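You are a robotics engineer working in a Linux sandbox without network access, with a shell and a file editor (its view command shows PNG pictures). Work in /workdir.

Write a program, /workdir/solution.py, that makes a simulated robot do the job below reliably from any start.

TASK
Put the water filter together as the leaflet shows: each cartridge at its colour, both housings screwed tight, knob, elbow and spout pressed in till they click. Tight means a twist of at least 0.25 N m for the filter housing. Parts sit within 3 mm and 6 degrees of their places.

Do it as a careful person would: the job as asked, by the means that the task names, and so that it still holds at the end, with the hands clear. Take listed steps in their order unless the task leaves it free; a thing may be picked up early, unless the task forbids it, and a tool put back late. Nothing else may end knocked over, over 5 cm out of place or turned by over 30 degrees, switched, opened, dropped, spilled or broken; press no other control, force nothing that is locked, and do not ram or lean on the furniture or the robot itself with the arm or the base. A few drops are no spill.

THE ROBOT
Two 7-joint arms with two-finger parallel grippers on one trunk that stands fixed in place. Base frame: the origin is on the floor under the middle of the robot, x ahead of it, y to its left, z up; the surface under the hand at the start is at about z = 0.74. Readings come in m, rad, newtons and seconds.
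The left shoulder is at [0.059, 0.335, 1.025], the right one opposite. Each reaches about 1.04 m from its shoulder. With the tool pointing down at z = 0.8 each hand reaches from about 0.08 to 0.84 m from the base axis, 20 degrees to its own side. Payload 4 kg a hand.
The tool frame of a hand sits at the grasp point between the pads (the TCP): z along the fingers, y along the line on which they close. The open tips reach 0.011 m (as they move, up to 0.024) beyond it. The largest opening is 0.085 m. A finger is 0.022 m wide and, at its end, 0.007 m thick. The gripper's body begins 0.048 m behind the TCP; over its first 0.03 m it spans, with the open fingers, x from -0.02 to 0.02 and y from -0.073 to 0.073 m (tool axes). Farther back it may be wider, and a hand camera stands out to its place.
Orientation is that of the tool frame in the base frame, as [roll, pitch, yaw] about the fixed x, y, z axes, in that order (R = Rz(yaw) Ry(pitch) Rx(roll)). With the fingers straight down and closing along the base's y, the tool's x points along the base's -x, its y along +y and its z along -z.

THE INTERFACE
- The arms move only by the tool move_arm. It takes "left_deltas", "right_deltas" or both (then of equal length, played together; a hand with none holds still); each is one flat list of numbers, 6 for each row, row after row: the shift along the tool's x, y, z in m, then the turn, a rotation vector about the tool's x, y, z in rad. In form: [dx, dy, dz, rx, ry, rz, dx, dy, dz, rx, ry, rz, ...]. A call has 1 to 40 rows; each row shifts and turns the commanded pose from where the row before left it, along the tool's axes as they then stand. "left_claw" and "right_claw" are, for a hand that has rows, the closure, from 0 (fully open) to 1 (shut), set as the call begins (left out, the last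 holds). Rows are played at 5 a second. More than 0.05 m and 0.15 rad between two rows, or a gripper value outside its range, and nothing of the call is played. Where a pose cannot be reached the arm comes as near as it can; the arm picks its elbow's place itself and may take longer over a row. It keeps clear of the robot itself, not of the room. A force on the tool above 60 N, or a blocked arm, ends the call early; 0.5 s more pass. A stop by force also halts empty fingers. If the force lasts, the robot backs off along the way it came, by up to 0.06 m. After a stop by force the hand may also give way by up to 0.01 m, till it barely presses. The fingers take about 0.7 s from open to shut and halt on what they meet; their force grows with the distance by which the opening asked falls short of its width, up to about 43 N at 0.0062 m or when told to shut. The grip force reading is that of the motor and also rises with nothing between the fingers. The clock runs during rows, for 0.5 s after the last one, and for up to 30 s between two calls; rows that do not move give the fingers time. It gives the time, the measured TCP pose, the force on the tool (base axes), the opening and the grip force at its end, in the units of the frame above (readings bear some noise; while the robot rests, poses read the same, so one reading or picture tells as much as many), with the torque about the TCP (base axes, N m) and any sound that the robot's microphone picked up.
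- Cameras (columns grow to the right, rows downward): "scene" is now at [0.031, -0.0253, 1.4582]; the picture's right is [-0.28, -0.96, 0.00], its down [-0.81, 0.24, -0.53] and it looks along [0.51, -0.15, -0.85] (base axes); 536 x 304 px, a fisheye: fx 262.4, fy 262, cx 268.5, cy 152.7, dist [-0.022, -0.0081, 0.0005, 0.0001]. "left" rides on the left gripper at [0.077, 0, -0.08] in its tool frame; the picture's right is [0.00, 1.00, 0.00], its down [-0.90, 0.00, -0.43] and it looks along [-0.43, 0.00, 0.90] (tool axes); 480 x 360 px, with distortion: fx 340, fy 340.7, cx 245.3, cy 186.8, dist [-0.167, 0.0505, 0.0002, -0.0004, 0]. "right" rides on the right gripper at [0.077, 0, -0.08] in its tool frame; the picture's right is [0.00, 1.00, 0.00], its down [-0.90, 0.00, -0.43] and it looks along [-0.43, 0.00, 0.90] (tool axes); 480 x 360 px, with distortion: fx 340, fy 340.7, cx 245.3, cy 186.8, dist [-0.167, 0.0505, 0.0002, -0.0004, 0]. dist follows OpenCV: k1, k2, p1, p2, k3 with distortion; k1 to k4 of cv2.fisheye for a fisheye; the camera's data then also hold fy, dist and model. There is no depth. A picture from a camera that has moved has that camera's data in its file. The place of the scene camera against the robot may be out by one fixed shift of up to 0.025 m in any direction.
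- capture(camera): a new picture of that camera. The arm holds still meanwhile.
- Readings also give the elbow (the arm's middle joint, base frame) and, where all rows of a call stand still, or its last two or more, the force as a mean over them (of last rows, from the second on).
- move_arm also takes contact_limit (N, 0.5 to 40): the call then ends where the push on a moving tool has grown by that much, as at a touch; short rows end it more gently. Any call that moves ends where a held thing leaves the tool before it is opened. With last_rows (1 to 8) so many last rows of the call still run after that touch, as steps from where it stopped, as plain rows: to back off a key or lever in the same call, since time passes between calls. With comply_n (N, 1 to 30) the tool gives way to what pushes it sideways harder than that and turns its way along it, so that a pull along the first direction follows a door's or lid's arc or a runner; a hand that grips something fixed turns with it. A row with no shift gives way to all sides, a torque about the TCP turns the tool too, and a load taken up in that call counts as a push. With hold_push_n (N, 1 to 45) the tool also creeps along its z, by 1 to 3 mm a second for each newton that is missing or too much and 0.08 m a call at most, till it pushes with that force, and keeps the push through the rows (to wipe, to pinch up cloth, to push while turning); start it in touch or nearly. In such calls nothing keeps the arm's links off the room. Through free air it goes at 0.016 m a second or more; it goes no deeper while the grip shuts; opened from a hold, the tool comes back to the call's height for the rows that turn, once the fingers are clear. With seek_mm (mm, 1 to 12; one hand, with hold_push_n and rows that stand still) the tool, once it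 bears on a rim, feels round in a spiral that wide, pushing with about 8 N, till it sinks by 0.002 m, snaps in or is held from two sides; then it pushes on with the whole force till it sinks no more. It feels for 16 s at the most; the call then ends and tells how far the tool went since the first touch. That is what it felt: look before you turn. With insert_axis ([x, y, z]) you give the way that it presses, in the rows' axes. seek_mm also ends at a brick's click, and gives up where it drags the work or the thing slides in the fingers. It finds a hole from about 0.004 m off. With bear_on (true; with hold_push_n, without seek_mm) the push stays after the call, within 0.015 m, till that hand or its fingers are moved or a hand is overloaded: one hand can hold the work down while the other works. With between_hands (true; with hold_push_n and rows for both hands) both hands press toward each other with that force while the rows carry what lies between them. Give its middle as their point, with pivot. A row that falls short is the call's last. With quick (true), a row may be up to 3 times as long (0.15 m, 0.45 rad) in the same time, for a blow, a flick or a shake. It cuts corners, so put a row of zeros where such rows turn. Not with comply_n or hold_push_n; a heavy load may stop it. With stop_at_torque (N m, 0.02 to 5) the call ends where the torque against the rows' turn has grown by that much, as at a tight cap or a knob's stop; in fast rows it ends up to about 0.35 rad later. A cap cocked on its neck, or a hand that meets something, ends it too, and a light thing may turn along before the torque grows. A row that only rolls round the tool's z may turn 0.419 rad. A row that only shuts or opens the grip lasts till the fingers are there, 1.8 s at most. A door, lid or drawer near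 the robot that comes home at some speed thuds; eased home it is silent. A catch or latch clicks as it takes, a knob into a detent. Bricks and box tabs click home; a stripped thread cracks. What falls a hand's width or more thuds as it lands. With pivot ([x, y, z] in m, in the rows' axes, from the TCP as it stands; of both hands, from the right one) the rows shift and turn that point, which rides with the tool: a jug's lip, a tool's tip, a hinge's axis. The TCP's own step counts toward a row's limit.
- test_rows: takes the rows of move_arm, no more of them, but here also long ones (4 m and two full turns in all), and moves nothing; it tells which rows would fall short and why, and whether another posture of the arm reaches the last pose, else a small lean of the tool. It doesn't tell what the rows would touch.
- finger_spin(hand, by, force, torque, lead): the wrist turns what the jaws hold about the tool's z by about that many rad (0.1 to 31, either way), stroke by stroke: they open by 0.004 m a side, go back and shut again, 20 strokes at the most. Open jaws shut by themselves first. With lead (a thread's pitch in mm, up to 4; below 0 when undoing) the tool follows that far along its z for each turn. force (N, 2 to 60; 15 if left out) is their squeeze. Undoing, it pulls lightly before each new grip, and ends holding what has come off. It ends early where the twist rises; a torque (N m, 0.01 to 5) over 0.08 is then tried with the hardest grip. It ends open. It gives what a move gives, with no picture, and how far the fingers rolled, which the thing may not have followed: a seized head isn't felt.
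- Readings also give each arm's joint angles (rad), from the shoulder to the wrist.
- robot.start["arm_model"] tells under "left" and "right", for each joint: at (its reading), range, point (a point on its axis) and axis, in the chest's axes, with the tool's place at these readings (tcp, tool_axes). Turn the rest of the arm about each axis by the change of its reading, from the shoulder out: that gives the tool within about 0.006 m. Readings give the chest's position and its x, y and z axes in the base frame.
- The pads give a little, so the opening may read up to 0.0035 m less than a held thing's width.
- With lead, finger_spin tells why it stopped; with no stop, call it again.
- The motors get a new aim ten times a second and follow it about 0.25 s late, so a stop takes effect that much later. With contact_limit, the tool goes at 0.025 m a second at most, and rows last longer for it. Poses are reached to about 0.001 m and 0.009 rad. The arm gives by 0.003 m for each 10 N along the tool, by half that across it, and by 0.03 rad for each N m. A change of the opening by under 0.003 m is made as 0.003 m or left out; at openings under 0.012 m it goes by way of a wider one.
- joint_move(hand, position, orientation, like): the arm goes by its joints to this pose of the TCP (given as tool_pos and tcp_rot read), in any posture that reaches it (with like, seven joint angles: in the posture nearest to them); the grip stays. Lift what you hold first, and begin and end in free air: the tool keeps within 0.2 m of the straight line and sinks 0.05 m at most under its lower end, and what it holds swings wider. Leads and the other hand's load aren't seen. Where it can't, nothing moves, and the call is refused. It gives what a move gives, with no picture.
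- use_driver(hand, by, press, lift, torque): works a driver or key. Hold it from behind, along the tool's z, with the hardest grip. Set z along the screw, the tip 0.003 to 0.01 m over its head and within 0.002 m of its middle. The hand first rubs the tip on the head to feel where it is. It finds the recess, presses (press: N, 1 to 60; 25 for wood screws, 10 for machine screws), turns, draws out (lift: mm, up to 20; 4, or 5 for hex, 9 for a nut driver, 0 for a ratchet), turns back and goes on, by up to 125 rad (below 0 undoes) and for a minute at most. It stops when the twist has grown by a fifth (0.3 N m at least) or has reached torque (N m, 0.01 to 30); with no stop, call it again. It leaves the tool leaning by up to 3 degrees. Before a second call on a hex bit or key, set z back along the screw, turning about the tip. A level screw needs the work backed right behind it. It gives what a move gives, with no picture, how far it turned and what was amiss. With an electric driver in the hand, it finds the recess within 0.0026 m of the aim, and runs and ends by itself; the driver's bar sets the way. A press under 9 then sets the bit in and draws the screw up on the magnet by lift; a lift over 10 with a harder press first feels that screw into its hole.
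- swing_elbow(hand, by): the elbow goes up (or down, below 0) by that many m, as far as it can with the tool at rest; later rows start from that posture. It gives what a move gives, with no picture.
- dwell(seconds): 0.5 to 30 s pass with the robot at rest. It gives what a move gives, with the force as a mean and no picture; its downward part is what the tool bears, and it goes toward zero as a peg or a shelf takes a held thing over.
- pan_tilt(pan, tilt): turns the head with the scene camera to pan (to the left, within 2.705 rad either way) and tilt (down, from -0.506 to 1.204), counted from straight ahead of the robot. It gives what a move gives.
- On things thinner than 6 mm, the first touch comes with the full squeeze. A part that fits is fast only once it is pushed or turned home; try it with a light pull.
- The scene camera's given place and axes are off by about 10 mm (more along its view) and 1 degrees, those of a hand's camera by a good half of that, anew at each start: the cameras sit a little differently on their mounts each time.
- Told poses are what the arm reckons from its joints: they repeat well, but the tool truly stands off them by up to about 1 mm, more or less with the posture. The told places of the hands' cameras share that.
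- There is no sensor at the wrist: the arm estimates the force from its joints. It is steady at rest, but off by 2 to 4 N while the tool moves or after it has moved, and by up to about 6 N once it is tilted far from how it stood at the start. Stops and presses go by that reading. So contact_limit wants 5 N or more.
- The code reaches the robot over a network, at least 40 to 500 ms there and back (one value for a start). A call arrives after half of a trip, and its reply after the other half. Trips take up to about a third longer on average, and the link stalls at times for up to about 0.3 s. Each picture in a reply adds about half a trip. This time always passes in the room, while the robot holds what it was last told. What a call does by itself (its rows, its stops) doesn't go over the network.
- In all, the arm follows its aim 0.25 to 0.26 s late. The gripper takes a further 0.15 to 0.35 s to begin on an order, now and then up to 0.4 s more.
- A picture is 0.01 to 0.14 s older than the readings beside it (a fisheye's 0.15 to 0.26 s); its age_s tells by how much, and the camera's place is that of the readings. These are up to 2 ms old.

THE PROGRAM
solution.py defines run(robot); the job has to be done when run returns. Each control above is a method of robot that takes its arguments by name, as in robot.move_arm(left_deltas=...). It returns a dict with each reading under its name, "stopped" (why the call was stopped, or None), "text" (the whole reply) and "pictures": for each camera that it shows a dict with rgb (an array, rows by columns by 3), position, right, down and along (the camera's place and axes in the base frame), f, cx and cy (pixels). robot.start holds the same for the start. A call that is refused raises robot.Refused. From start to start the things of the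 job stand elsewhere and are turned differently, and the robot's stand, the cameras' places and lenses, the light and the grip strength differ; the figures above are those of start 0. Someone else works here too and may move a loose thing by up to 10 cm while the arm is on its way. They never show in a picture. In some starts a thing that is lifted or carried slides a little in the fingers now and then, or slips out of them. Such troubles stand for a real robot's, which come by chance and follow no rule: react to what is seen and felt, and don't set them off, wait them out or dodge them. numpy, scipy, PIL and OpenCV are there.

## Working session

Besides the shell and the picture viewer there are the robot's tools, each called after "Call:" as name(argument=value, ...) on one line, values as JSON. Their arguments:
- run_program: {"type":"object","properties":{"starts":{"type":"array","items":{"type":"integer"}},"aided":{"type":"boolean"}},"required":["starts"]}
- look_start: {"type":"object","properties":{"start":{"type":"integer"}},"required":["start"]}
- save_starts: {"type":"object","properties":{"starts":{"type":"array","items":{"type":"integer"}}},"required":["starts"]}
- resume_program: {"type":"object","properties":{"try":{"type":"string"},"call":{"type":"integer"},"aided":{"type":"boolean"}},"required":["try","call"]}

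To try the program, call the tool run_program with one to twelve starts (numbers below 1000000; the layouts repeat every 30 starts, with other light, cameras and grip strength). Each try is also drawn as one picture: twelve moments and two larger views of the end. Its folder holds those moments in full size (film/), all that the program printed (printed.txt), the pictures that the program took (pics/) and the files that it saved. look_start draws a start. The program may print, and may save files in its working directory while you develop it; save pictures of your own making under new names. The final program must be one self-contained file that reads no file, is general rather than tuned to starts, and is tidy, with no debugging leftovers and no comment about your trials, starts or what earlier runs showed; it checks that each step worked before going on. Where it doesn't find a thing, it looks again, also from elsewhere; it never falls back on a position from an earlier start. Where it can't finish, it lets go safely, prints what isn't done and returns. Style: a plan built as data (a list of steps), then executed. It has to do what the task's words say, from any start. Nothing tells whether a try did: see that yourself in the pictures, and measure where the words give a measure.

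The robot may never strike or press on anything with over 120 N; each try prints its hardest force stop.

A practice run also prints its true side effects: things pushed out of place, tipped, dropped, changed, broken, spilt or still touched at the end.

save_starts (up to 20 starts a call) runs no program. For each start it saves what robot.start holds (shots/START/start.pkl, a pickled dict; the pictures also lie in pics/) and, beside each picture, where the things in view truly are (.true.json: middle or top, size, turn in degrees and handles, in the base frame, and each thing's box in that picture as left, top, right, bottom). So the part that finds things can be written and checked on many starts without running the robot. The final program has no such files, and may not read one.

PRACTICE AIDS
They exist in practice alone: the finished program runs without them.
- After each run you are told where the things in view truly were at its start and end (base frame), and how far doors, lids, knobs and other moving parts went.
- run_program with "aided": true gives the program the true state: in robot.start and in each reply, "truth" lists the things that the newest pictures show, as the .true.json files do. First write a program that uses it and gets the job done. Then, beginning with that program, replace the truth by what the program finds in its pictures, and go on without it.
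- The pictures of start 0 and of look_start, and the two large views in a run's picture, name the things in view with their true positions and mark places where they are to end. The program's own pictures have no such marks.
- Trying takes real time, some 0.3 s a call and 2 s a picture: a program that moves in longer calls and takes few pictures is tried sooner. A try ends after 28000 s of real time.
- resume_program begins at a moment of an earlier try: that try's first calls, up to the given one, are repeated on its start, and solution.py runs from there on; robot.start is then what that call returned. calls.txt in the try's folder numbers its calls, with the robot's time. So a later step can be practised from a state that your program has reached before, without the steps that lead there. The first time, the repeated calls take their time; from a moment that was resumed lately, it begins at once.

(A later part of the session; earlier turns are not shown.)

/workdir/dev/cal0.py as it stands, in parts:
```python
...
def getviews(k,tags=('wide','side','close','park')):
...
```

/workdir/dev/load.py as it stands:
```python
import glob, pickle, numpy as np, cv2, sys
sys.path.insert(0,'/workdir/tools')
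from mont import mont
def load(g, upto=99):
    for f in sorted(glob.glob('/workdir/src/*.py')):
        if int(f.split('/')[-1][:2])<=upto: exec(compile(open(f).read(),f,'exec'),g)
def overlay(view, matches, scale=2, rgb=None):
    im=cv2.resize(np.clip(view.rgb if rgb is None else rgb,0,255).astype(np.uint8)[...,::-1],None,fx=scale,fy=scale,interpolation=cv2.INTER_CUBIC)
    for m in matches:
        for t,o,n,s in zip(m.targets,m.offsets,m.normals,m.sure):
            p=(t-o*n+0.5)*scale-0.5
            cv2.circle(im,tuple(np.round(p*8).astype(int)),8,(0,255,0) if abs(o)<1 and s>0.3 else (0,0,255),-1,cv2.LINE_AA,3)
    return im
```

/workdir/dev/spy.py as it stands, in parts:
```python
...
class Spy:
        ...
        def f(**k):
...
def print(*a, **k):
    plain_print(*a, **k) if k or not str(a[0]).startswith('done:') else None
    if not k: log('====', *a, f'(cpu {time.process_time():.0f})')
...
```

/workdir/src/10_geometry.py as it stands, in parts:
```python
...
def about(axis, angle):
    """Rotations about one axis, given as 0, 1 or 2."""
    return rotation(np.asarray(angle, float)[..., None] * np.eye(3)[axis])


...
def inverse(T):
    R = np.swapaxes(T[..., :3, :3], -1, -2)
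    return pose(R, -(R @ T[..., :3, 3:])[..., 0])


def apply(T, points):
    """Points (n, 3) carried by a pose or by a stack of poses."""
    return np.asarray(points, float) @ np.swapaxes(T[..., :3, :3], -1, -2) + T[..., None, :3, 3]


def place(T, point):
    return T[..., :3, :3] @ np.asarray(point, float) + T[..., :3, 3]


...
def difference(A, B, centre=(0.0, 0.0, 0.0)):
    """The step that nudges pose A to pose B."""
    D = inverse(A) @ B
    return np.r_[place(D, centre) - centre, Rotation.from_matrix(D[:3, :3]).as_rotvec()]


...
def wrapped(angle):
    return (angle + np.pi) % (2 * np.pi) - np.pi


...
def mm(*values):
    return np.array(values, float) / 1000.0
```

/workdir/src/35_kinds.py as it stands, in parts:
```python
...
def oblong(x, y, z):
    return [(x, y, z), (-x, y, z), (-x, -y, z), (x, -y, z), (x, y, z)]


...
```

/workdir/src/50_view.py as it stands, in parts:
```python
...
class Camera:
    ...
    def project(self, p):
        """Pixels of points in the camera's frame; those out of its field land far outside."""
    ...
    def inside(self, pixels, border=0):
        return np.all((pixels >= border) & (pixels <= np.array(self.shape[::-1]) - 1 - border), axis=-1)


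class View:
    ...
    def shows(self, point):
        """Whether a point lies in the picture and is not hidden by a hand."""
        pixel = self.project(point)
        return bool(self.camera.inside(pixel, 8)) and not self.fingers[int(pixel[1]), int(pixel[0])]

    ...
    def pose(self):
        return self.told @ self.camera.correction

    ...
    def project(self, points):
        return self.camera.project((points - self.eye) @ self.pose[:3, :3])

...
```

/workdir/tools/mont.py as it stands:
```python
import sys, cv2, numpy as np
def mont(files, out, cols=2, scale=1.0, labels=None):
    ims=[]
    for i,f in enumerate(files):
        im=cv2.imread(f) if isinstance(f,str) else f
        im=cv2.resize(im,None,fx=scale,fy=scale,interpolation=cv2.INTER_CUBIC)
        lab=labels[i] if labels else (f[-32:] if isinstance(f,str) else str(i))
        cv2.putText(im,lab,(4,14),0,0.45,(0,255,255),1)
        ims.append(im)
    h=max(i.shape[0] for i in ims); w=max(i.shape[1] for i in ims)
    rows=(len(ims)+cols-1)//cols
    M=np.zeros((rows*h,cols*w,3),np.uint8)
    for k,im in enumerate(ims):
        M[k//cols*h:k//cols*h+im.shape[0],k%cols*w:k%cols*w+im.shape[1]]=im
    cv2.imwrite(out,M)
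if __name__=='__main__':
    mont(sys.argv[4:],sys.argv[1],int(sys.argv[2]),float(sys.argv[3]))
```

```bash
cd /workdir; cat src/55_search.py; cat dev/t2.py dev/cal0.py dev/ov.py
```

```text
# ---------------------------------------------------------------- finding things in pictures

class Evidence:
    """Some views, without the parts of them that the hands and known things take up."""

    def __init__(self, views, known):
        self.views = views
        self.covered = [view.fingers | view.cover(known) if known else view.fingers for view in views]

    def probe(self, centres, points_from, colours, radii, slack, unseen=0.25):
        """How well the points round each centre have their colours, from 0 to 1, in the views that show them."""
        total = count = None
        for view, covered in zip(self.views, self.covered):
            rows = np.flatnonzero(view.camera.inside(view.project(centres), -60 if unseen < 0.4 else -2000))
            points = points_from(view, rows)
            if total is None:
                total, count = (np.full((len(centres), points.shape[1]), v) for v in (unseen, 1.0))
            pixels = view.project(points)
            x, y = np.moveaxis(np.clip(np.rint(pixels), 0, np.array(covered.shape[::-1]) - 1).astype(int), -1, 0)
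            scale = view.camera.focal[0] / np.linalg.norm(centres[rows] - view.eye, axis=1)[:, None]
            lack = (0.8 * radii * scale - view.maps[colours, y, x]) / ((0.6 * radii + slack) * scale + 1)
            shown = view.camera.inside(pixels) & ~covered[y, x]
            total[rows] += shown * np.clip(1 - lack, 0, 1)
            count[rows] += shown
        return total / count

    def agreement(self, kind, T, slack, borders=True):
        """How well each pose of a thing agrees with the pictures, from 0 to 1."""
        centres, colours = place(T, kind.heart), kind.probes[:, 4].astype(int)
        fits = self.probe(centres, lambda view, rows: apply(T[rows], kind.probes[:, :3]), colours, kind.probes[:, 3],
                          slack, 0.45 if kind.flat else 0.25)
        score = np.mean([fits[:, colours == c].mean(axis=1) for c in set(colours)], axis=0)
        if not (borders and kind.drawn):
            return score
        back = inverse(T)
        sharp = self.probe(centres, lambda view, rows: apply(T[rows], kind.shape.contour(place(back[rows], view.eye))),
                           BORDER, 0.0, slack / 2)
        return np.sqrt(score * sharp.mean(axis=1))


def distinct(points, score, gap, most):
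    """The numbers of the best scored points that keep a gap between them."""
    order, out = np.argsort(-score)[:3000], []
    while len(order) and len(out) < most:
        out.append(order[0])
        order = order[np.linalg.norm(points[order] - points[order[0]], axis=1) > gap]
    return np.array(out)


def guesses(kind, evidence, low, high, chance, count=4000):
    """Poses that put some part of a thing where the pictures show its colour."""
    colour = next(c for c in (BLUE, RED, ORANGE, CLOTH, WHITE, DARK, STEEL) if c in kind.probes[:, 4])
    probes = kind.probes[kind.probes[:, 4] == colour]
    spots = chance.uniform(low, high, (int(np.clip(np.prod(high - low) / 0.008 ** 3, 20000, 100000)), 3))
    fit = evidence.probe(spots, lambda view, rows: spots[rows, None], colour, probes[:, 3].mean(), 0.004)[:, 0]
    best = distinct(spots, fit, 0.006, 200)
    odds = np.exp(10 * fit[best])
    spots = spots[chance.choice(best, count, p=odds / odds.sum())]
    lean = np.zeros(count) if kind.flat else chance.choice([0, 1, 1, 1, *chance.uniform(0, 2, 4)], count)
    R = about(2, chance.uniform(-np.pi, np.pi, count)) @ about(0, lean * np.pi / 2)
    R = R @ about(2, chance.uniform(-np.pi, np.pi, count))
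    return pose(R, spots - (R @ probes[chance.integers(len(probes), size=count), :3, None])[..., 0])


def clearance(kind, T, ground):
    """How far a thing hovers over the ground at each pose; below zero where it sinks in."""
    return (ground.distance(apply(T, kind.bearing[:, :3]), 0.035) - kind.bearing[:, 3]).min(axis=-1)


def search(kind, evidence, T, ground, chance, most=5, slack=0.0015):
    """Breeds guessed poses into the few that agree best with the pictures and rest on the ground."""
    size = np.linalg.norm(kind.probes[:, :3] - kind.heart, axis=1).max() + 0.005

    def rated(T, loose):
        score = evidence.agreement(kind, T, loose)
        return score if kind.flat else score - 15 * np.maximum(np.abs(clearance(kind, T, ground)) - loose, 0)

    if kind.flat:
        T[:, 2, 3] = TABLE_HEIGHT
    T = T[np.argsort(-evidence.agreement(kind, T, 0.008, False))[:1500]]
    score = rated(T, 0.008)
    for step, keep in zip(np.geomspace(0.008, 0.0008, 18), np.geomspace(80, most, 18).astype(int)):
        marks = np.c_[place(T, kind.heart), 0.015 * T[:, :3, 2], (0 if kind.round else 0.015) * T[:, :3, 0]]
        T = np.repeat(T[distinct(marks, score, 0.01, keep)][:, None], 200 // keep + 3, axis=1)
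        change = chance.normal(size=T.shape[:2] + (6,)) * step * chance.uniform(0.2, 1.2, T.shape[:2] + (1,))
        change *= (chance.random(change.shape) < 0.6) * ([1, 1, 0, 0, 0, 1] if kind.flat else 1)
        change[:, -1, 3:] *= 1 if kind.flat else 2 * size / step
        change[:, 0] = 0
        R = rotation(change[..., 3:] / size) @ T[..., :3, :3]
        T = pose(R, place(T, kind.heart) + change[..., :3] - R @ kind.heart)
        score = rated(T.reshape(-1, 4, 4), max(step, slack)).reshape(T.shape[:2])
        T, score = T[np.arange(len(T)), score.argmax(axis=1)], score.max(axis=1)
    order = np.argsort(-score)
    return T[order], score[order]


ADRIFT, RESTING = (0.004, 0.004, 0.004, 0.15, 0.15, 0.15), (0.004, 0.004, 0.0002, 0.002, 0.002, 0.15)
SLIDING, HELD = (0.002, 0.002, 1e-6, 1e-6, 1e-6, 0.01), (0.003, 0.0015, 0.003, 0.04, 0.1, 0.06)
LYING, STANDING = (0.002, 0.002, 0.0008, 0.04, 0.04, 0.06), (0.002, 0.002, 0.0008, 0.004, 0.004, 0.06)
SEATED = 0.002, 0.002, 0.003, 0.03, 0.03, 0.15


class Fit:
    """A pose fitted to the edges in some views; spread tells how far it may shift and turn about the axes.

    Its share is that of the edges which were found in all the views, its latest that in the last view.
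    """

    def __init__(self, kind, T, views, others, spread, reaches=(5, 4, 3, 2, 2), axes=None):
        self.T, self.share, self.found, self.latest = T, 0.0, 0.0, 0.0
        pivot = pose(axes, place(T, kind.middle))
        rest, x = inverse(pivot) @ T, np.zeros(6)

        def residuals(x):
            moved = nudged(pivot, x) @ rest
            return np.concatenate([match.residuals(moved) for match in matches])

        for reach in reaches:
            matches = [Match(view, kind.shape, nudged(pivot, x) @ rest, others, reach) for view in views]
            if sum(len(match.sure) for match in matches) < 8:
                return
            x = least_squares(residuals, np.concatenate([match.weights for match in matches]), x, spread, reach / 2)
        hits = np.concatenate([match.sure for match in matches]) * (np.abs(residuals(x)) < 1.2)
        trust = np.concatenate([match.trust for match in matches])
        self.T, self.share, self.found = nudged(pivot, x) @ rest, hits @ trust / trust.sum(), hits.sum()
        last = len(hits) - len(matches[-1].sure)
        self.latest = (hits[last:].sum() + 3 * self.share) / (len(hits) - last + 3)


def follow(kind, T, views, others, spread, chance, axes=None):
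    """The best of the fits from a pose and from those poses round it that agree best with the views."""
    pivot = pose(axes, place(T, kind.middle))
    guess = nudged(pivot, chance.normal(size=(1500, 6)) * spread) @ inverse(pivot) @ T
    score = Evidence(views, []).agreement(kind, guess, 0.0015)
    starts = [(T, (12, 9, 6, 4, 3, 2))] + [(t, (5, 4, 3, 2, 2)) for t in (T, *guess[np.argsort(-score)[:2]])]
    return max((Fit(kind, t, views, others, spread, reaches, axes) for t, reaches in starts),
               key=lambda fit: fit.share - 0.025 * np.linalg.norm(difference(pivot, fit.T @ inverse(T) @ pivot) / spread))


def calibrate(views, base, board, reaches):
    """Fits the cameras' mounts, the base and the board to the edges of these two."""
    cameras = list({id(view.camera): view.camera for view in views}.values())
    x = np.r_[np.zeros(6), np.ravel([difference(np.eye(4), camera.correction) for camera in cameras])]
    spread = np.r_[np.tile([0.02, 0.02, 0.05], 2), np.tile([0.006] * 3 + [0.01] * 3, len(cameras))]

    def poses(x):
        mounts = {id(camera): nudged(np.eye(4), step) for camera, step in zip(cameras, x[6:].reshape(-1, 6))}
        return nudged(base, [*x[:2], 0, 0, 0, x[2]]), nudged(board, [*x[3:5], 0, 0, 0, x[5]]), mounts

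    def residuals(x):
        *things, mounts = poses(x)
        return np.concatenate([match.residuals(things[k], match.view.told @ mounts[id(match.view.camera)])
                               for k, match in matches])

    for reach in reaches:
        at_base, at_board, _ = poses(x)
        matches = [(0, Match(view, BASE.shape, at_base, BOARD.shape.at(at_board), reach)) for view in views]
        matches += [(1, Match(view, BOARD.shape, at_board, BASE.shape.at(at_base), reach)) for view in views]
        x = least_squares(residuals, np.concatenate([match.weights for _, match in matches]), x, spread, reach / 2)
        for camera in cameras:
            camera.correction = poses(x)[2][id(camera)]
    found = np.concatenate([match.sure for _, match in matches]) * (np.abs(residuals(x)) < 1.0)
    return *poses(x)[:2], found.mean()


from cal0 import *
import time
MID={'swan neck spout':mm(21.5,0,63),'valve knob':mm(0,0,10),'inlet elbow':mm(-8,0,22)}
def check(K,P,tr):
    mid=MID.get(K.name,K.middle)
    t=min([t for t in tr if t['name']==K.name],key=lambda t:np.linalg.norm(t['centre']-place(P,mid)))
    e=(place(P,mid)-t['centre'])*1000; tilt=np.degrees(angle_between(P[:3,2],UP))-t['tilt']
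    yaw=0 if K.round else np.degrees(wrapped(np.arctan2(P[1,0],P[0,0])-np.radians(t['yaw'])))
    return e,tilt,yaw
def one(k):
    d,cams,V,tr=getviews(k,('wide','side','close')); sc=Scene(np.random.default_rng(0)); t0=time.process_time()
    W=[v for v in V if v.tag=='wide']; assert sc.find_station(W); sc.find_leaflet(W); o=f"{k}"; out=[]
    t=[t for t in tr if 'leaflet' in t['name']][0]; R=pose(about(2,np.radians(t['yaw'])),[*t['centre'][:2],.74])@pose(p=[0,-.0992,0]); o+=f" leaf {sc.leaflet.score:.2f} {np.round(difference(R,sc.leaflet.T)[[0,1,5]]*1000)}"
    sc.base.T,sc.board.T,sh=calibrate(V,sc.base.T,sc.board.T,(4,3,2,2)); sc.find_tray(V)
    t=[t for t in tr if 'tray' in t['name']][0]; R=pose(about(2,np.radians(t['yaw']+90)),[*t['centre'][:2],.74]); e=difference(R,sc.tray.T)*1000; e[5]=wrapped(e[5]/500)*500; o+=f" tray {sc.tray.score:.2f} {np.round(e[[0,1,5]])} "
    bad=''
    for p in sc.parts:
        ok=sc.find(p,V); o+=f" {p.rating*100:.0f}"
        if not ok: bad+=f'\n     {p.kind.name} NOT FOUND'; continue
        e,tilt,yaw=check(p.kind,p.T,tr); out.append((p.kind.name,e,tilt,yaw,p.rating))
        if np.linalg.norm(e)>3 or abs(tilt)>6 or abs(yaw)>8: bad+=f'\n     {p.kind.name} {np.round(e,1)} {tilt:.0f} {yaw:.0f}'
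    pickle.dump(dict(B=sc.base.T,D=sc.board.T,L=sc.leaflet.T,Y=sc.tray.T,parts=[(p.kind.name,p.T) for p in sc.parts if p.T is not None],out=out,cor={h:c.correction for h,c in cams.items()}),open(f'/workdir/data/fit{k}.pkl','wb'))
    return o+f" t {time.process_time()-t0:.0f}"+bad
if __name__=='__main__':
    for o in Pool(2).imap(one,list(map(int,sys.argv[1:])) or range(30)): print(o,flush=True)
# truth-initialised calibration, for statistics only
from load import *
load(globals(),60)
from multiprocessing import Pool
def getviews(k,tags=('wide','side','close','park')):
    d=pickle.load(open(f'/workdir/data/{k}.pkl','rb')); cams={}; V=[]
    for s in d['shots']:
        if s['tag'] not in tags: continue
        h=s['side']; cams.setdefault(h,Camera(s['pic'])); T=tool_pose(s['readings'],h); w=s['readings'][h+'_gripper_width']
        v=View(cams[h],s['pic'],T,Solids(pads(w)+hand_body(w)).at(T)); v.tag=s['tag']; v.side=h; v.w=w; V.append(v)
    truth={}
    for s in d['shots']:
        for t in s['truth'] or []: truth[(t['name'],tuple(np.round(t['centre'],2)))]=t
    tr=[]
    for t in truth.values():
        if not any(t['name']==u['name'] and np.linalg.norm(np.subtract(t['centre'],u['centre']))<.01 for u in tr): tr.append(t)
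    return d,cams,V,tr
def one(k):
    d,cams,V,tr=getviews(k); S=d['S']; sh=Solids(BASE.shape.items+BOARD.shape.items); out={}
    for h,cam in cams.items():
        x=np.zeros(10); vs=[v for v in V if v.side==h]
        for reach in (16,14,12,10,8,6,4,3,2,2):
            cam.correction=nudged(np.eye(4),x[:6]); So=lambda x:nudged(S,[*x[6:9],0,0,x[9]])
            ms=[Match(v,sh,So(x),[],reach) for v in vs]
            res=lambda x:np.concatenate([m.residuals(So(x),nudged(m.view.told,x[:6])) for m in ms])
            W=np.concatenate([m.weights for m in ms])
            x=least_squares(res,W,x,[.006]*3+[.01]*3+[.001]*3+[.002],reach*.5)
        out[h]=x; r=res(x); print(k,h,np.round(x*1000,1),round(np.sum(W*(np.abs(r)<.8))/W.sum(),2),flush=True)
    return out
if __name__=='__main__':
    pickle.dump(Pool(2).map(one,range(30)),open('/workdir/dev/cal0.pkl','wb'))
from cal0 import *
def kinds(): return {K.name:K for K in (RESIN,HOUSING,SEAL,KNOB,ELBOW,PLEATED,SPOUT,CENTRER)}
def crops(k,name,n=4,half=.075,which=0):
    d,cams,V,tr=getviews(k,('wide','side','close')); f=pickle.load(open(f'/workdir/data/fit{k}.pkl','rb'))
    for h in cams: cams[h].correction=f['cor'][h]
    c=np.array([t for t in tr if name in t['name']][which]['centre']); out=[]
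    vs=sorted([v for v in V if v.camera.inside(v.project(c),20) and not v.fingers[tuple(v.project(c).astype(int)[::-1])]],key=lambda v:np.linalg.norm(v.eye-c))[:n]
    for v in vs:
        p=v.project(c); r=half*340/np.linalg.norm(v.eye-c); s=150/r; M=np.array([[s,0,150-s*p[0]],[0,s,150-s*p[1]]])
        im=cv2.warpAffine(np.clip(v.rgb*1.15,0,255).astype(np.uint8)[...,::-1],M,(300,300),flags=cv2.INTER_CUBIC)
        for nm,P in f['parts']:
            m=Match(v,kinds()[nm].shape,P,[],2)
            for t,o,nn,su in zip(m.targets,m.offsets,m.normals,m.sure):
                q=M@np.r_[t-o*nn,1]; cv2.circle(im,tuple(np.round(q*8).astype(int)),8,(0,255,0) if abs(o)<1.2 and su>.3 else (0,0,255),-1,cv2.LINE_AA,3)
        out.append(im)
    return out+[np.zeros((300,300,3),np.uint8)]*(n-len(out))
if __name__=='__main__':
    ims=[];lab=[]
    for a in sys.argv[1:]:
        k,nm,*r=a.split(':'); ims+=crops(int(k),nm,3,float(r[0]) if r else .075,int(r[1]) if len(r)>1 else 0); lab+=[a]*3
    mont(ims,'/workdir/v/a.png',6,1,lab)
```

```bash
cd /workdir; cat src/50_view.py; sed -n 1,6p src/30_things.py; sed -n 36,80p src/30_things.py; cat src/00_head.py
```

```text
# ---------------------------------------------------------------- pictures

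FINEST = 0.0004
# A weighting of red, green and blue that is higher on each colour than on what lies around it.
EDGE_CUES = {BLUE: (-1.0, 0.0, 1.0), ORANGE: (1.0, 0.0, -1.0), RED: (1.0, -1.0, 0.0), WOOD: (1.0, 0.0, -1.0),
             DARK: (-0.33, -0.34, -0.33), BLACK: (-0.33, -0.34, -0.33), WHITE: (0.33, 0.34, 0.33),
             MAT: (-1.0, 0.2, 0.3)}
NO_CONTRAST = {BLUE: (), ORANGE: (WOOD, RED), RED: (ORANGE,), WOOD: (ORANGE, RED), DARK: (BLACK, PLEATS, STEEL),
               BLACK: (DARK, PLEATS, STEEL), WHITE: (TABLE, STEEL), MAT: (DARK, BLACK, BLUE, PLEATS, STEEL)}


def sample(image, pixels):
    """The image's values at pixels (n, m, 2), interpolated."""
    return cv2.remap(image, pixels.astype(np.float32), None, cv2.INTER_LINEAR, borderMode=cv2.BORDER_REPLICATE)


class Camera:
    """A lens, and the error of its mount as far as it has been measured."""

    def __init__(self, picture):
        self.focal = np.array([picture["f"], picture["fy"]])
        self.centre = np.array([picture["cx"], picture["cy"]])
        self.dist, self.fisheye = np.array(picture["dist"], float), picture["model"] == "fisheye"
        self.shape = picture["rgb"].shape[:2]
        self.correction = np.eye(4)

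    def project(self, p):
        """Pixels of points in the camera's frame; those out of its field land far outside."""
        z = np.maximum(p[..., 2], 1e-4)
        x, y = p[..., 0] / z, p[..., 1] / z
        r2 = x * x + y * y
        if self.fisheye:
            r = np.sqrt(r2) + 1e-9
            t = np.arctan(r)
            gain = t * np.polyval(np.r_[self.dist[::-1], 1.0], t * t) / r
            x, y = x * gain, y * gain
        else:
            k1, k2, p1, p2, k3 = self.dist
            r2 = np.minimum(r2, 1.6)
            gain = 1 + r2 * (k1 + r2 * (k2 + r2 * k3))
            x, y = (x * gain + 2 * p1 * x * y + p2 * (r2 + 2 * x * x),
                    y * gain + 2 * p2 * x * y + p1 * (r2 + 2 * y * y))
        pixels = np.stack([x, y], axis=-1) * self.focal + self.centre
        return np.where(p[..., 2:] > 0.01, np.clip(pixels, -2000, 2000), -2000.0)

    def rays(self, pixels):
        K = np.array([[self.focal[0], 0, self.centre[0]], [0, self.focal[1], self.centre[1]], [0, 0, 1]])
        undistort = cv2.fisheye.undistortPoints if self.fisheye else cv2.undistortPoints
        flat = undistort(np.asarray(pixels, float).reshape(-1, 1, 2), K, self.dist)[:, 0]
        return unit(np.c_[flat, np.ones(len(flat))])

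    def inside(self, pixels, border=0):
        return np.all((pixels >= border) & (pixels <= np.array(self.shape[::-1]) - 1 - border), axis=-1)


class View:
    """One picture, with the place that it was taken from and the hands that may hide part of it."""

    def __init__(self, camera, picture, tool=None, hands=()):
        self.camera, self.tool, self.hands = camera, tool, list(hands)
        axes = np.column_stack([picture["right"], picture["down"], picture["along"]])
        self.told = pose(Rotation.from_matrix(axes).as_matrix(), picture["position"])
        self.rgb = cv2.GaussianBlur(picture["rgb"].astype(np.float32), (0, 0), 0.6)

    @cached_property
    def maps(self):
        """For each colour, how many pixels deep in it each pixel lies; under BORDER, minus the way to a border."""
        grey = self.rgb.mean(axis=2)
        plain = np.ptp(self.rgb, axis=2) < 0.3 * grey + 5
        rgb = self.rgb / self.rgb[plain & (grey >= np.percentile(grey[plain], 70))].mean(axis=0)
        light = rgb.mean(axis=2)
        r, g, b = np.moveaxis(rgb / (3 * light[..., None] + 0.1), 2, 0)
        plain = (r - b < 0.09) & (b - r < 0.07)
        span = int(np.clip(0.03 * self.camera.focal[0] / (self.eye[2] - TABLE_HEIGHT), 15, 60)) | 1
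        around = cv2.medianBlur(np.clip(160 * light[::4, ::4], 1, 255).astype(np.uint8), span) / 160
        contrast = light / cv2.resize(around, light.shape[::-1])
        grain = cv2.blur(np.abs(light - cv2.blur(light, (5, 5))), (7, 7)) / (light + 0.1)
        mottled = plain & ((grain > 1.2 * np.median(grain) + 0.008) | (np.abs(contrast - 1) > 0.12))
        smooth = np.clip(200 * np.sqrt(cv2.GaussianBlur(rgb, (0, 0), 0.8)), 0, 255).astype(np.uint8)
        masks = {BLUE: (b - r > 0.09) & (b - g > 0.05), ORANGE: (r - b > 0.22) & (g - b > 0.07),
                 RED: (r - g > 0.13) & (g - b < 0.085), CLOTH: (g - r > 0.13) & (b - g < 0.05),
                 WOOD: (r - b > 0.055) & (r - b < 0.24), TABLE: np.abs(r - b) < 0.055,
                 DARK: plain & (contrast < 0.83) & (light < 0.6), WHITE: plain & (contrast > 1.12) & (light > 0.7),
                 BLACK: plain & (light < 0.93 * cv2.morphologyEx(light, cv2.MORPH_CLOSE, np.ones((7, 7)))),
                 PLEATS: mottled, STEEL: mottled, BORDER: cv2.Canny(smooth, 10, 22, L2gradient=True) > 0}
        maps = np.zeros((BORDER + 1,) + light.shape, np.int8)
        for colour, mask in masks.items():
            within, without = (cv2.distanceTransform(m.astype(np.uint8), cv2.DIST_L2, 3) for m in (mask, ~mask))
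            maps[colour] = np.clip(np.rint(within - without), -127, 127)
        return maps

    def shows(self, point):
        """Whether a point lies in the picture and is not hidden by a hand."""
        pixel = self.project(point)
        return bool(self.camera.inside(pixel, 8)) and not self.fingers[int(pixel[1]), int(pixel[0])]

    @cached_property
    def fingers(self):
        return self.cover(self.hands)

    def cover(self, solids):
        """The pixels that these solids take up."""
        mask, things = np.zeros(self.camera.shape, np.uint8), Solids(solids)
        a = np.arange(12) * np.pi / 6
        drum = np.array([(np.cos(t), np.sin(t), z) for t in a for z in (-1, 0, 1)])
        crate = np.array(list(product((-1, -0.5, 0, 0.5, 1), repeat=3)))
        for T, half, box, colour in zip(things.T, things.half, things.box, things.colour):
            pixels = self.project(apply(T, (crate if box else drum) * (half + 0.001)))
            pixels = pixels[self.camera.inside(pixels, -300)]
            if len(pixels) > 2 and colour != GLASS:
                cv2.fillConvexPoly(mask, cv2.convexHull(np.rint(pixels).astype(np.int32)), 1)
        return mask > 0

    @property
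    def pose(self):
        return self.told @ self.camera.correction

    @property
    def eye(self):
        return self.pose[:3, 3]

    def project(self, points):
        return self.camera.project((points - self.eye) @ self.pose[:3, :3])

    def rays(self, pixels):
        return self.camera.rays(pixels) @ self.pose[:3, :3].T

    def edges(self, shape, T, others):
        """The visible colour borders of a shape at T: points (own frame), pixels, outward normals, solids."""
        eye = self.eye
        pixel = np.linalg.norm(T[:3, 3] - eye) / self.camera.focal[0]
        own, tangents, solid = shape.outline(place(inverse(T), eye), max(4 * pixel, 0.0015))
        keep = self.camera.inside(self.project(apply(T, own)), 4)
        own, tangents, solid = own[keep], tangents[keep] @ T[:3, :3].T, solid[keep]
        if not len(own):
            return own, own[:, :2], own[:, :2], solid
        points, colour = apply(T, own), shape.colour[solid]
        middle = points.mean(axis=0)
        around = Solids(others + self.hands).along(eye, 1.5 * middle - 0.5 * eye, np.ptp(points, axis=0).max())
        world = Solids(shape.at(T) + around)
        rays, depth = unit(points - eye), np.linalg.norm(points - eye, axis=1)
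        side = np.cross(tangents, rays)
        keep = (world.cast(eye, rays, 0.0003)[0] > depth) & (np.linalg.norm(side, axis=1) > 0.25)
        side = unit(side)
        plus, minus = (world.cast(eye, unit(rays + s * side / self.camera.focal[0]))[1] for s in (1.3, -1.3))
        keep &= ((plus == colour) != (minus == colour)) | (colour == GLASS)
        beyond = np.where(plus == colour, minus, plus)
        keep &= np.array([b not in NO_CONTRAST.get(c, ()) for c, b in zip(colour, beyond)])
        pixels = self.project(points)
        outward = self.project(points + 1e-4 * side * np.where(plus == colour, -1, 1)[:, None]) - pixels
        normals = unit(self.project(points + 1e-4 * tangents) - pixels) @ np.array([[0, 1], [-1, 0]])
        normals *= np.sign(np.sum(normals * outward, axis=1))[:, None]
        return own[keep], pixels[keep], normals[keep], solid[keep]

    def nearest_steps(self, pixels, normals, colours, reach):
        """For each edge point, how far along its normal the picture steps in colour, and how strongly."""
        offsets = np.arange(-reach - 1.5, reach + 1.51, 0.5)
        line = pixels[:, None] + offsets[:, None] * normals[:, None]
        along = normals[:, None, ::-1] * [1, -1]
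        profile = sum(sample(self.rgb, line + s * along) for s in (-1, 0, 1)) / 3
        fall = profile[:, :-4] - profile[:, 4:]
        cues = np.array([EDGE_CUES.get(c, (0, 0, 0)) for c in colours], float)
        signed = np.einsum("nmc,nc->nm", fall, cues)
        strength = np.where(cues.any(axis=1)[:, None], signed, np.linalg.norm(fall, axis=2) / 1.7)
        before, here, after, offsets = strength[:, :-2], strength[:, 1:-1], strength[:, 2:], offsets[3:-3]
        peaks = np.where((here >= before) & (here > after), np.maximum(here, 0), 0)
        best = np.argmax(np.sqrt(peaks) * np.exp(-0.5 * (offsets / reach) ** 2), axis=1)
        a, b, c, peak = (v[np.arange(len(best)), best] for v in (before, here, after, peaks))
        return offsets[best] + np.clip(0.25 * (a - c) / np.minimum(a - 2 * b + c, -1e-6), -0.25, 0.25), peak


class Match:
    """A shape's edges in one view, each paired with the colour step that lies nearest in the picture.

    Distances count in pixels or, close to the camera, in units of the shapes' finest detail.
    """

    def __init__(self, view, shape, T, others, reach):
        self.view = view
        self.points, pixels, self.normals, self.solid = view.edges(shape, T, others)
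        self.colours = shape.colour[self.solid]
        depth = np.linalg.norm(apply(T, self.points) - view.eye, axis=1, keepdims=True)
        stride = np.maximum(FINEST * view.camera.focal[0] / depth, 1.0)
        self.offsets = strength = np.zeros(0)
        if len(pixels):
            self.offsets, strength = view.nearest_steps(pixels, self.normals * stride, self.colours, reach)
        self.targets = pixels + self.offsets[:, None] * self.normals * stride
        self.normals /= stride
        self.sure = np.clip((strength - 3.0) / 9.0, 0.0, 1.0)
        self.trust = np.where(np.isin(self.colours, (GLASS, PLEATS, STEEL)), 0.4, 1.0)
        self.weights = self.sure * self.trust * min(1.0, 6.0 / np.sqrt(len(pixels) + 1))

    def residuals(self, T, camera_pose=None):
        camera_pose = self.view.pose if camera_pose is None else camera_pose
        pixels = self.view.camera.project(apply(inverse(camera_pose) @ T, self.points))
        return np.sum((pixels - self.targets) * self.normals, axis=1)


def least_squares(residuals, weights, x, spread, tolerance, rounds=4):
    """Robust fit of the numbers x, which are expected within spread of zero; tolerance in pixels."""
    x, spread = np.array(x, float), np.asarray(spread, float)
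    r = residuals(x)
    J = np.column_stack([(residuals(x + 1e-5 * e) - r) / 1e-5 for e in np.eye(len(x))])
    start = x.copy()
    for _ in range(rounds):
        now = r + J @ (x - start)
        w = weights / (1 + (now / tolerance) ** 2) ** 2 / 0.5 ** 2
        x -= np.linalg.solve(J.T @ (J * w[:, None]) + np.diag(spread ** -2.0), J.T @ (w * now) + x / spread ** 2)
    return x



# ---------------------------------------------------------------- the gripper

FULL_OPENING, HAND_CAMERA = 0.0852, (77, 0, -80)


    out += block((-55, -20, -130), (-33, 20, -92), BLACK, 0) + rod((35, 0, -125), (78, 0, -102), 9, BLACK, edges=0)
    return out + block((-14, -21, -34), (14, 21, -3), BLACK, 0, pose(about(1, -0.445), mm(*HAND_CAMERA)))


def pad_balls(width):
    return mm(*((x, side * (500 * width + 3.3), 1000 * fingertip(width) - back, 3.3, 1000 * BLACK)
                for side, x, back in product((-1, 1), (-6.7, 0, 6.7), (3.3, 10, 17, 25, 33))))


def hand_balls(width):
    return np.r_[pad_balls(width), Solids(hand_body(width)).balls()]


def hand_solids(T, width):
    return Solids(pads(width) + hand_body(width)).at(T)

"""Assembles the water filter as its leaflet shows."""
from collections import namedtuple
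from copy import copy
from functools import cached_property
from itertools import compress, product

import cv2
import numpy as np
from scipy.spatial.transform import Rotation
```

```bash
cd /workdir/dev; export OMP_NUM_THREADS=1 OPENBLAS_NUM_THREADS=1; cat load.py; cat > tr1.py <<'E'
from cal0 import *
rows=[]
for k in range(30):
    d=pickle.load(open(f'/workdir/data/{k}.pkl','rb')); f=pickle.load(open(f'/workdir/data/fit{k}.pkl','rb')); S=d['S']
    tr={}
    for s in d['shots']:
        for t in s['truth'] or []: tr[t['name']]=t
    t=[t for n,t in tr.items() if 'tray' in n][0]; l=[t for n,t in tr.items() if 'leaflet' in n][0]
    yaw=np.degrees(np.arctan2(S[1,0],S[0,0]))
    R=pose(about(2,np.radians(t['yaw']+90)),[*t['centre'][:2],.74]); e=difference(R,f['Y'])*1000; e[5]=wrapped(e[5]/500)*500
    print(k,t['name'],np.round(place(inverse(S),t['centre'])*1000),np.round(np.array(t['size'])*1000),round(t['yaw']-yaw),'err',np.round(e[[0,1,5]]),'| leaf',np.round(place(inverse(S),l['centre'])*1000),round(l['yaw']-yaw), [n for n in tr if n not in ('filter base','sealing ring','pleated cartridge','resin cartridge','centring ring','filter housing','valve knob','inlet elbow','swan neck spout') and 'tray' not in n and 'leaflet' not in n])
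E
python3 tr1.py
```

```text
import glob, pickle, numpy as np, cv2, sys
sys.path.insert(0,'/workdir/tools')
from mont import mont
def load(g, upto=99):
    for f in sorted(glob.glob('/workdir/src/*.py')):
        if int(f.split('/')[-1][:2])<=upto: exec(compile(open(f).read(),f,'exec'),g)
def overlay(view, matches, scale=2, rgb=None):
    im=cv2.resize(np.clip(view.rgb if rgb is None else rgb,0,255).astype(np.uint8)[...,::-1],None,fx=scale,fy=scale,interpolation=cv2.INTER_CUBIC)
    for m in matches:
        for t,o,n,s in zip(m.targets,m.offsets,m.normals,m.sure):
            p=(t-o*n+0.5)*scale-0.5
            cv2.circle(im,tuple(np.round(p*8).astype(int)),8,(0,255,0) if abs(o)<1 and s>0.3 else (0,0,255),-1,cv2.LINE_AA,3)
    return im
0 ironing tray [-465.  105.   15.] [300. 230.  30.] 90 err [-0.  1. 13.] | leaf [-40. 253. 133.] -1 ['filter parts board', 'teal t-shirt']
1 ironing tray [-465.  105.   15.] [300. 230.  30.] 90 err [-59.  -1.   1.] | leaf [ -0. 245. 133.] 0 ['teal t-shirt', 'filter parts board', 'toothbrush parts board']
2 ironing tray [-465.  105.   15.] [300. 230.  30.] 90 err [-50.   0.  -2.] | leaf [ -0. 245. 133.] 0 ['teal t-shirt', 'filter parts board', 'toothbrush parts board']
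3 ironing tray [-466.  105.   15.] [300. 230.  30.] 90 err [-2. 14. -2.] | leaf [ -0. 245. 133.] 0 ['teal t-shirt', 'filter parts board', 'toothbrush parts board']
4 ironing tray [-465.  105.   15.] [300. 230.  30.] 90 err [-58.  -1.  -3.] | leaf [  9. 256. 133.] 0 ['teal t-shirt', 'filter parts board', 'toothbrush parts board']
5 ironing tray [-465.  105.   15.] [300. 230.  30.] 90 err [ 0. -1.  0.] | leaf [ -7. 243. 133.] -1 ['teal t-shirt', 'filter parts board', 'toothbrush parts board']
6 ironing tray [-465.  105.   15.] [300. 230.  30.] 90 err [-4.  0.  1.] | leaf [-17. 250. 133.] 0 ['teal t-shirt', 'filter parts board', 'toothbrush parts board']
7 ironing tray [-465.  105.   15.] [300. 230.  30.] 90 err [  35.   34. 1570.] | leaf [ -4. 241. 133.] 1 ['teal t-shirt', 'filter parts board', 'toothbrush parts board']
8 ironing tray [-465.  105.   15.] [300. 230.  30.] 90 err [-1.  1.  2.] | leaf [  1. 234. 133.] 0 ['filter parts board', 'teal t-shirt']
9 ironing tray [-465.  105.   15.] [300. 230.  30.] 90 err [-0. -0.  2.] | leaf [ -8. 259. 133.] 0 ['filter parts board', 'teal t-shirt', 'toothbrush parts board']
10 ironing tray [-465.  105.   15.] [300. 230.  30.] 90 err [-36.   8. 297.] | leaf [ -2. 238. 133.] 0 ['teal t-shirt', 'filter parts board', 'toothbrush parts board']
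11 ironing tray [-465.  105.   15.] [300. 230.  30.] 90 err [0. 0. 1.] | leaf [ -3. 253. 133.] 0 ['filter parts board', 'teal t-shirt', 'toothbrush parts board']
12 ironing tray [-465.  105.   15.] [300. 230.  30.] 90 err [-1. -1. -3.] | leaf [  3. 259. 133.] 0 ['filter parts board', 'teal t-shirt', 'toothbrush parts board']
13 ironing tray [-465.  105.   15.] [300. 230.  30.] 90 err [-2. -1.  2.] | leaf [ -0. 245. 133.] 0 ['teal t-shirt', 'filter parts board', 'toothbrush parts board']
14 ironing tray [-465.  105.   15.] [300. 230.  30.] 90 err [-0. -1.  0.] | leaf [ -4. 244. 133.] 0 ['teal t-shirt', 'filter parts board', 'toothbrush parts board']
15 ironing tray [-465.  105.   15.] [300. 230.  30.] 90 err [-1.  1.  1.] | leaf [-15. 249. 133.] -1 ['filter parts board', 'teal t-shirt', 'toothbrush parts board']
16 ironing tray [-465.  105.   15.] [300. 230.  30.] 90 err [-4. -0. -4.] | leaf [ -0. 245. 133.] 0 ['teal t-shirt', 'filter parts board', 'toothbrush parts board']
17 ironing tray [-465.  105.   15.] [300. 230.  30.] 90 err [-1.  1.  1.] | leaf [ -0. 245. 133.] 0 ['filter parts board', 'teal t-shirt', 'toothbrush parts board']
18 ironing tray [-465.  105.   15.] [300. 230.  30.] 90 err [-1.  0.  0.] | leaf [-16. 241. 133.] 2 ['teal t-shirt', 'filter parts board', 'toothbrush parts board']
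19 ironing tray [-465.  105.   15.] [300. 230.  30.] 90 err [-1. -0.  0.] | leaf [ -9. 247. 133.] 2 ['filter parts board', 'teal t-shirt', 'toothbrush parts board']
20 ironing tray [-465.  105.   15.] [300. 230.  30.] 90 err [-87.  66. 599.] | leaf [-23. 249. 133.] -1 ['teal t-shirt', 'filter parts board', 'toothbrush parts board']
21 ironing tray [-465.  105.   15.] [300. 230.  30.] 90 err [-0. -1.  0.] | leaf [ -0. 245. 133.] 0 ['filter parts board', 'teal t-shirt', 'toothbrush parts board']
22 ironing tray [-465.  105.   15.] [300. 230.  30.] 90 err [-7. -0. -3.] | leaf [-12. 246. 133.] 2 ['filter parts board', 'teal t-shirt', 'toothbrush parts board']
23 ironing tray [-465.  105.   15.] [300. 230.  30.] 90 err [-2.  0. -4.] | leaf [  0. 245. 133.] 0 ['filter parts board', 'teal t-shirt']
24 ironing tray [-465.  105.   15.] [300. 230.  30.] 90 err [-37.   8. 322.] | leaf [ -0. 245. 133.] 0 ['teal t-shirt', 'filter parts board', 'toothbrush parts board']
25 ironing tray [-466.  105.   15.] [300. 230.  30.] 90 err [-51.  13.  75.] | leaf [-23. 250. 133.] -1 ['filter parts board', 'teal t-shirt', 'toothbrush parts board']
26 ironing tray [-465.  105.   15.] [300. 230.  30.] 90 err [-0.  0.  3.] | leaf [ -5. 259. 133.] 0 ['teal t-shirt', 'filter parts board', 'toothbrush parts board']
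27 ironing tray [-465.  105.   15.] [300. 230.  30.] 90 err [ 0.  1. -2.] | leaf [-23. 255. 133.] 1 ['filter parts board', 'teal t-shirt']
28 ironing tray [-465.  105.   15.] [300. 230.  30.] 90 err [-1.  1.  5.] | leaf [-22. 243. 133.] 0 ['filter parts board', 'teal t-shirt']
29 ironing tray [-465.  105.   15.] [300. 230.  30.] 90 err [-1.  0. -0.] | leaf [ -0. 245. 133.] 0 ['teal t-shirt', 'filter parts board', 'toothbrush parts board']
```

```bash
cd /workdir/dev; export OMP_NUM_THREADS=1 OPENBLAS_NUM_THREADS=1; cat > tr2.py <<'E'
from cal0 import *
def true_tray(tr):
    t=[t for t in tr if 'tray' in t['name']][0]; return pose(about(2,np.radians(t['yaw']+90)),[*t['centre'][:2],.74])
def draw(im,v,T,pts,col):
    P=apply(T,mm(*pts))
    for a,b in zip(P,P[1:]):
        q=v.project(np.linspace(a,b,20)); q=q[v.camera.inside(q,-100)]
        if len(q)>1: cv2.polylines(im,[np.round(q).astype(np.int32)],False,col,1,cv2.LINE_AA)
if __name__=='__main__':
    ims=[];lab=[]
    for k in map(int,sys.argv[1:]):
        d,cams,V,tr=getviews(k,('wide','side','close')); f=pickle.load(open(f'/workdir/data/fit{k}.pkl','rb'))
        for h in cams: cams[h].correction=f['cor'][h]
        R=true_tray(tr); pts=apply(R,mm(*oblong(115,150,30),*oblong(115,0,30),*oblong(0,150,30)))
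        for v in sorted(V,key=lambda v:-sum(v.shows(p) for p in pts))[:3]:
            im=np.clip(v.rgb*1.1,0,255).astype(np.uint8)[...,::-1].copy(); draw(im,v,f['Y'],oblong(115,150,29.5),(0,0,255)); ims.append(im); lab.append(f'{k} {v.tag}')
    mont(ims,'/workdir/v/a.png',3,1,lab)
E
python3 tr2.py 1 7 20
```

```text
(no output)
```

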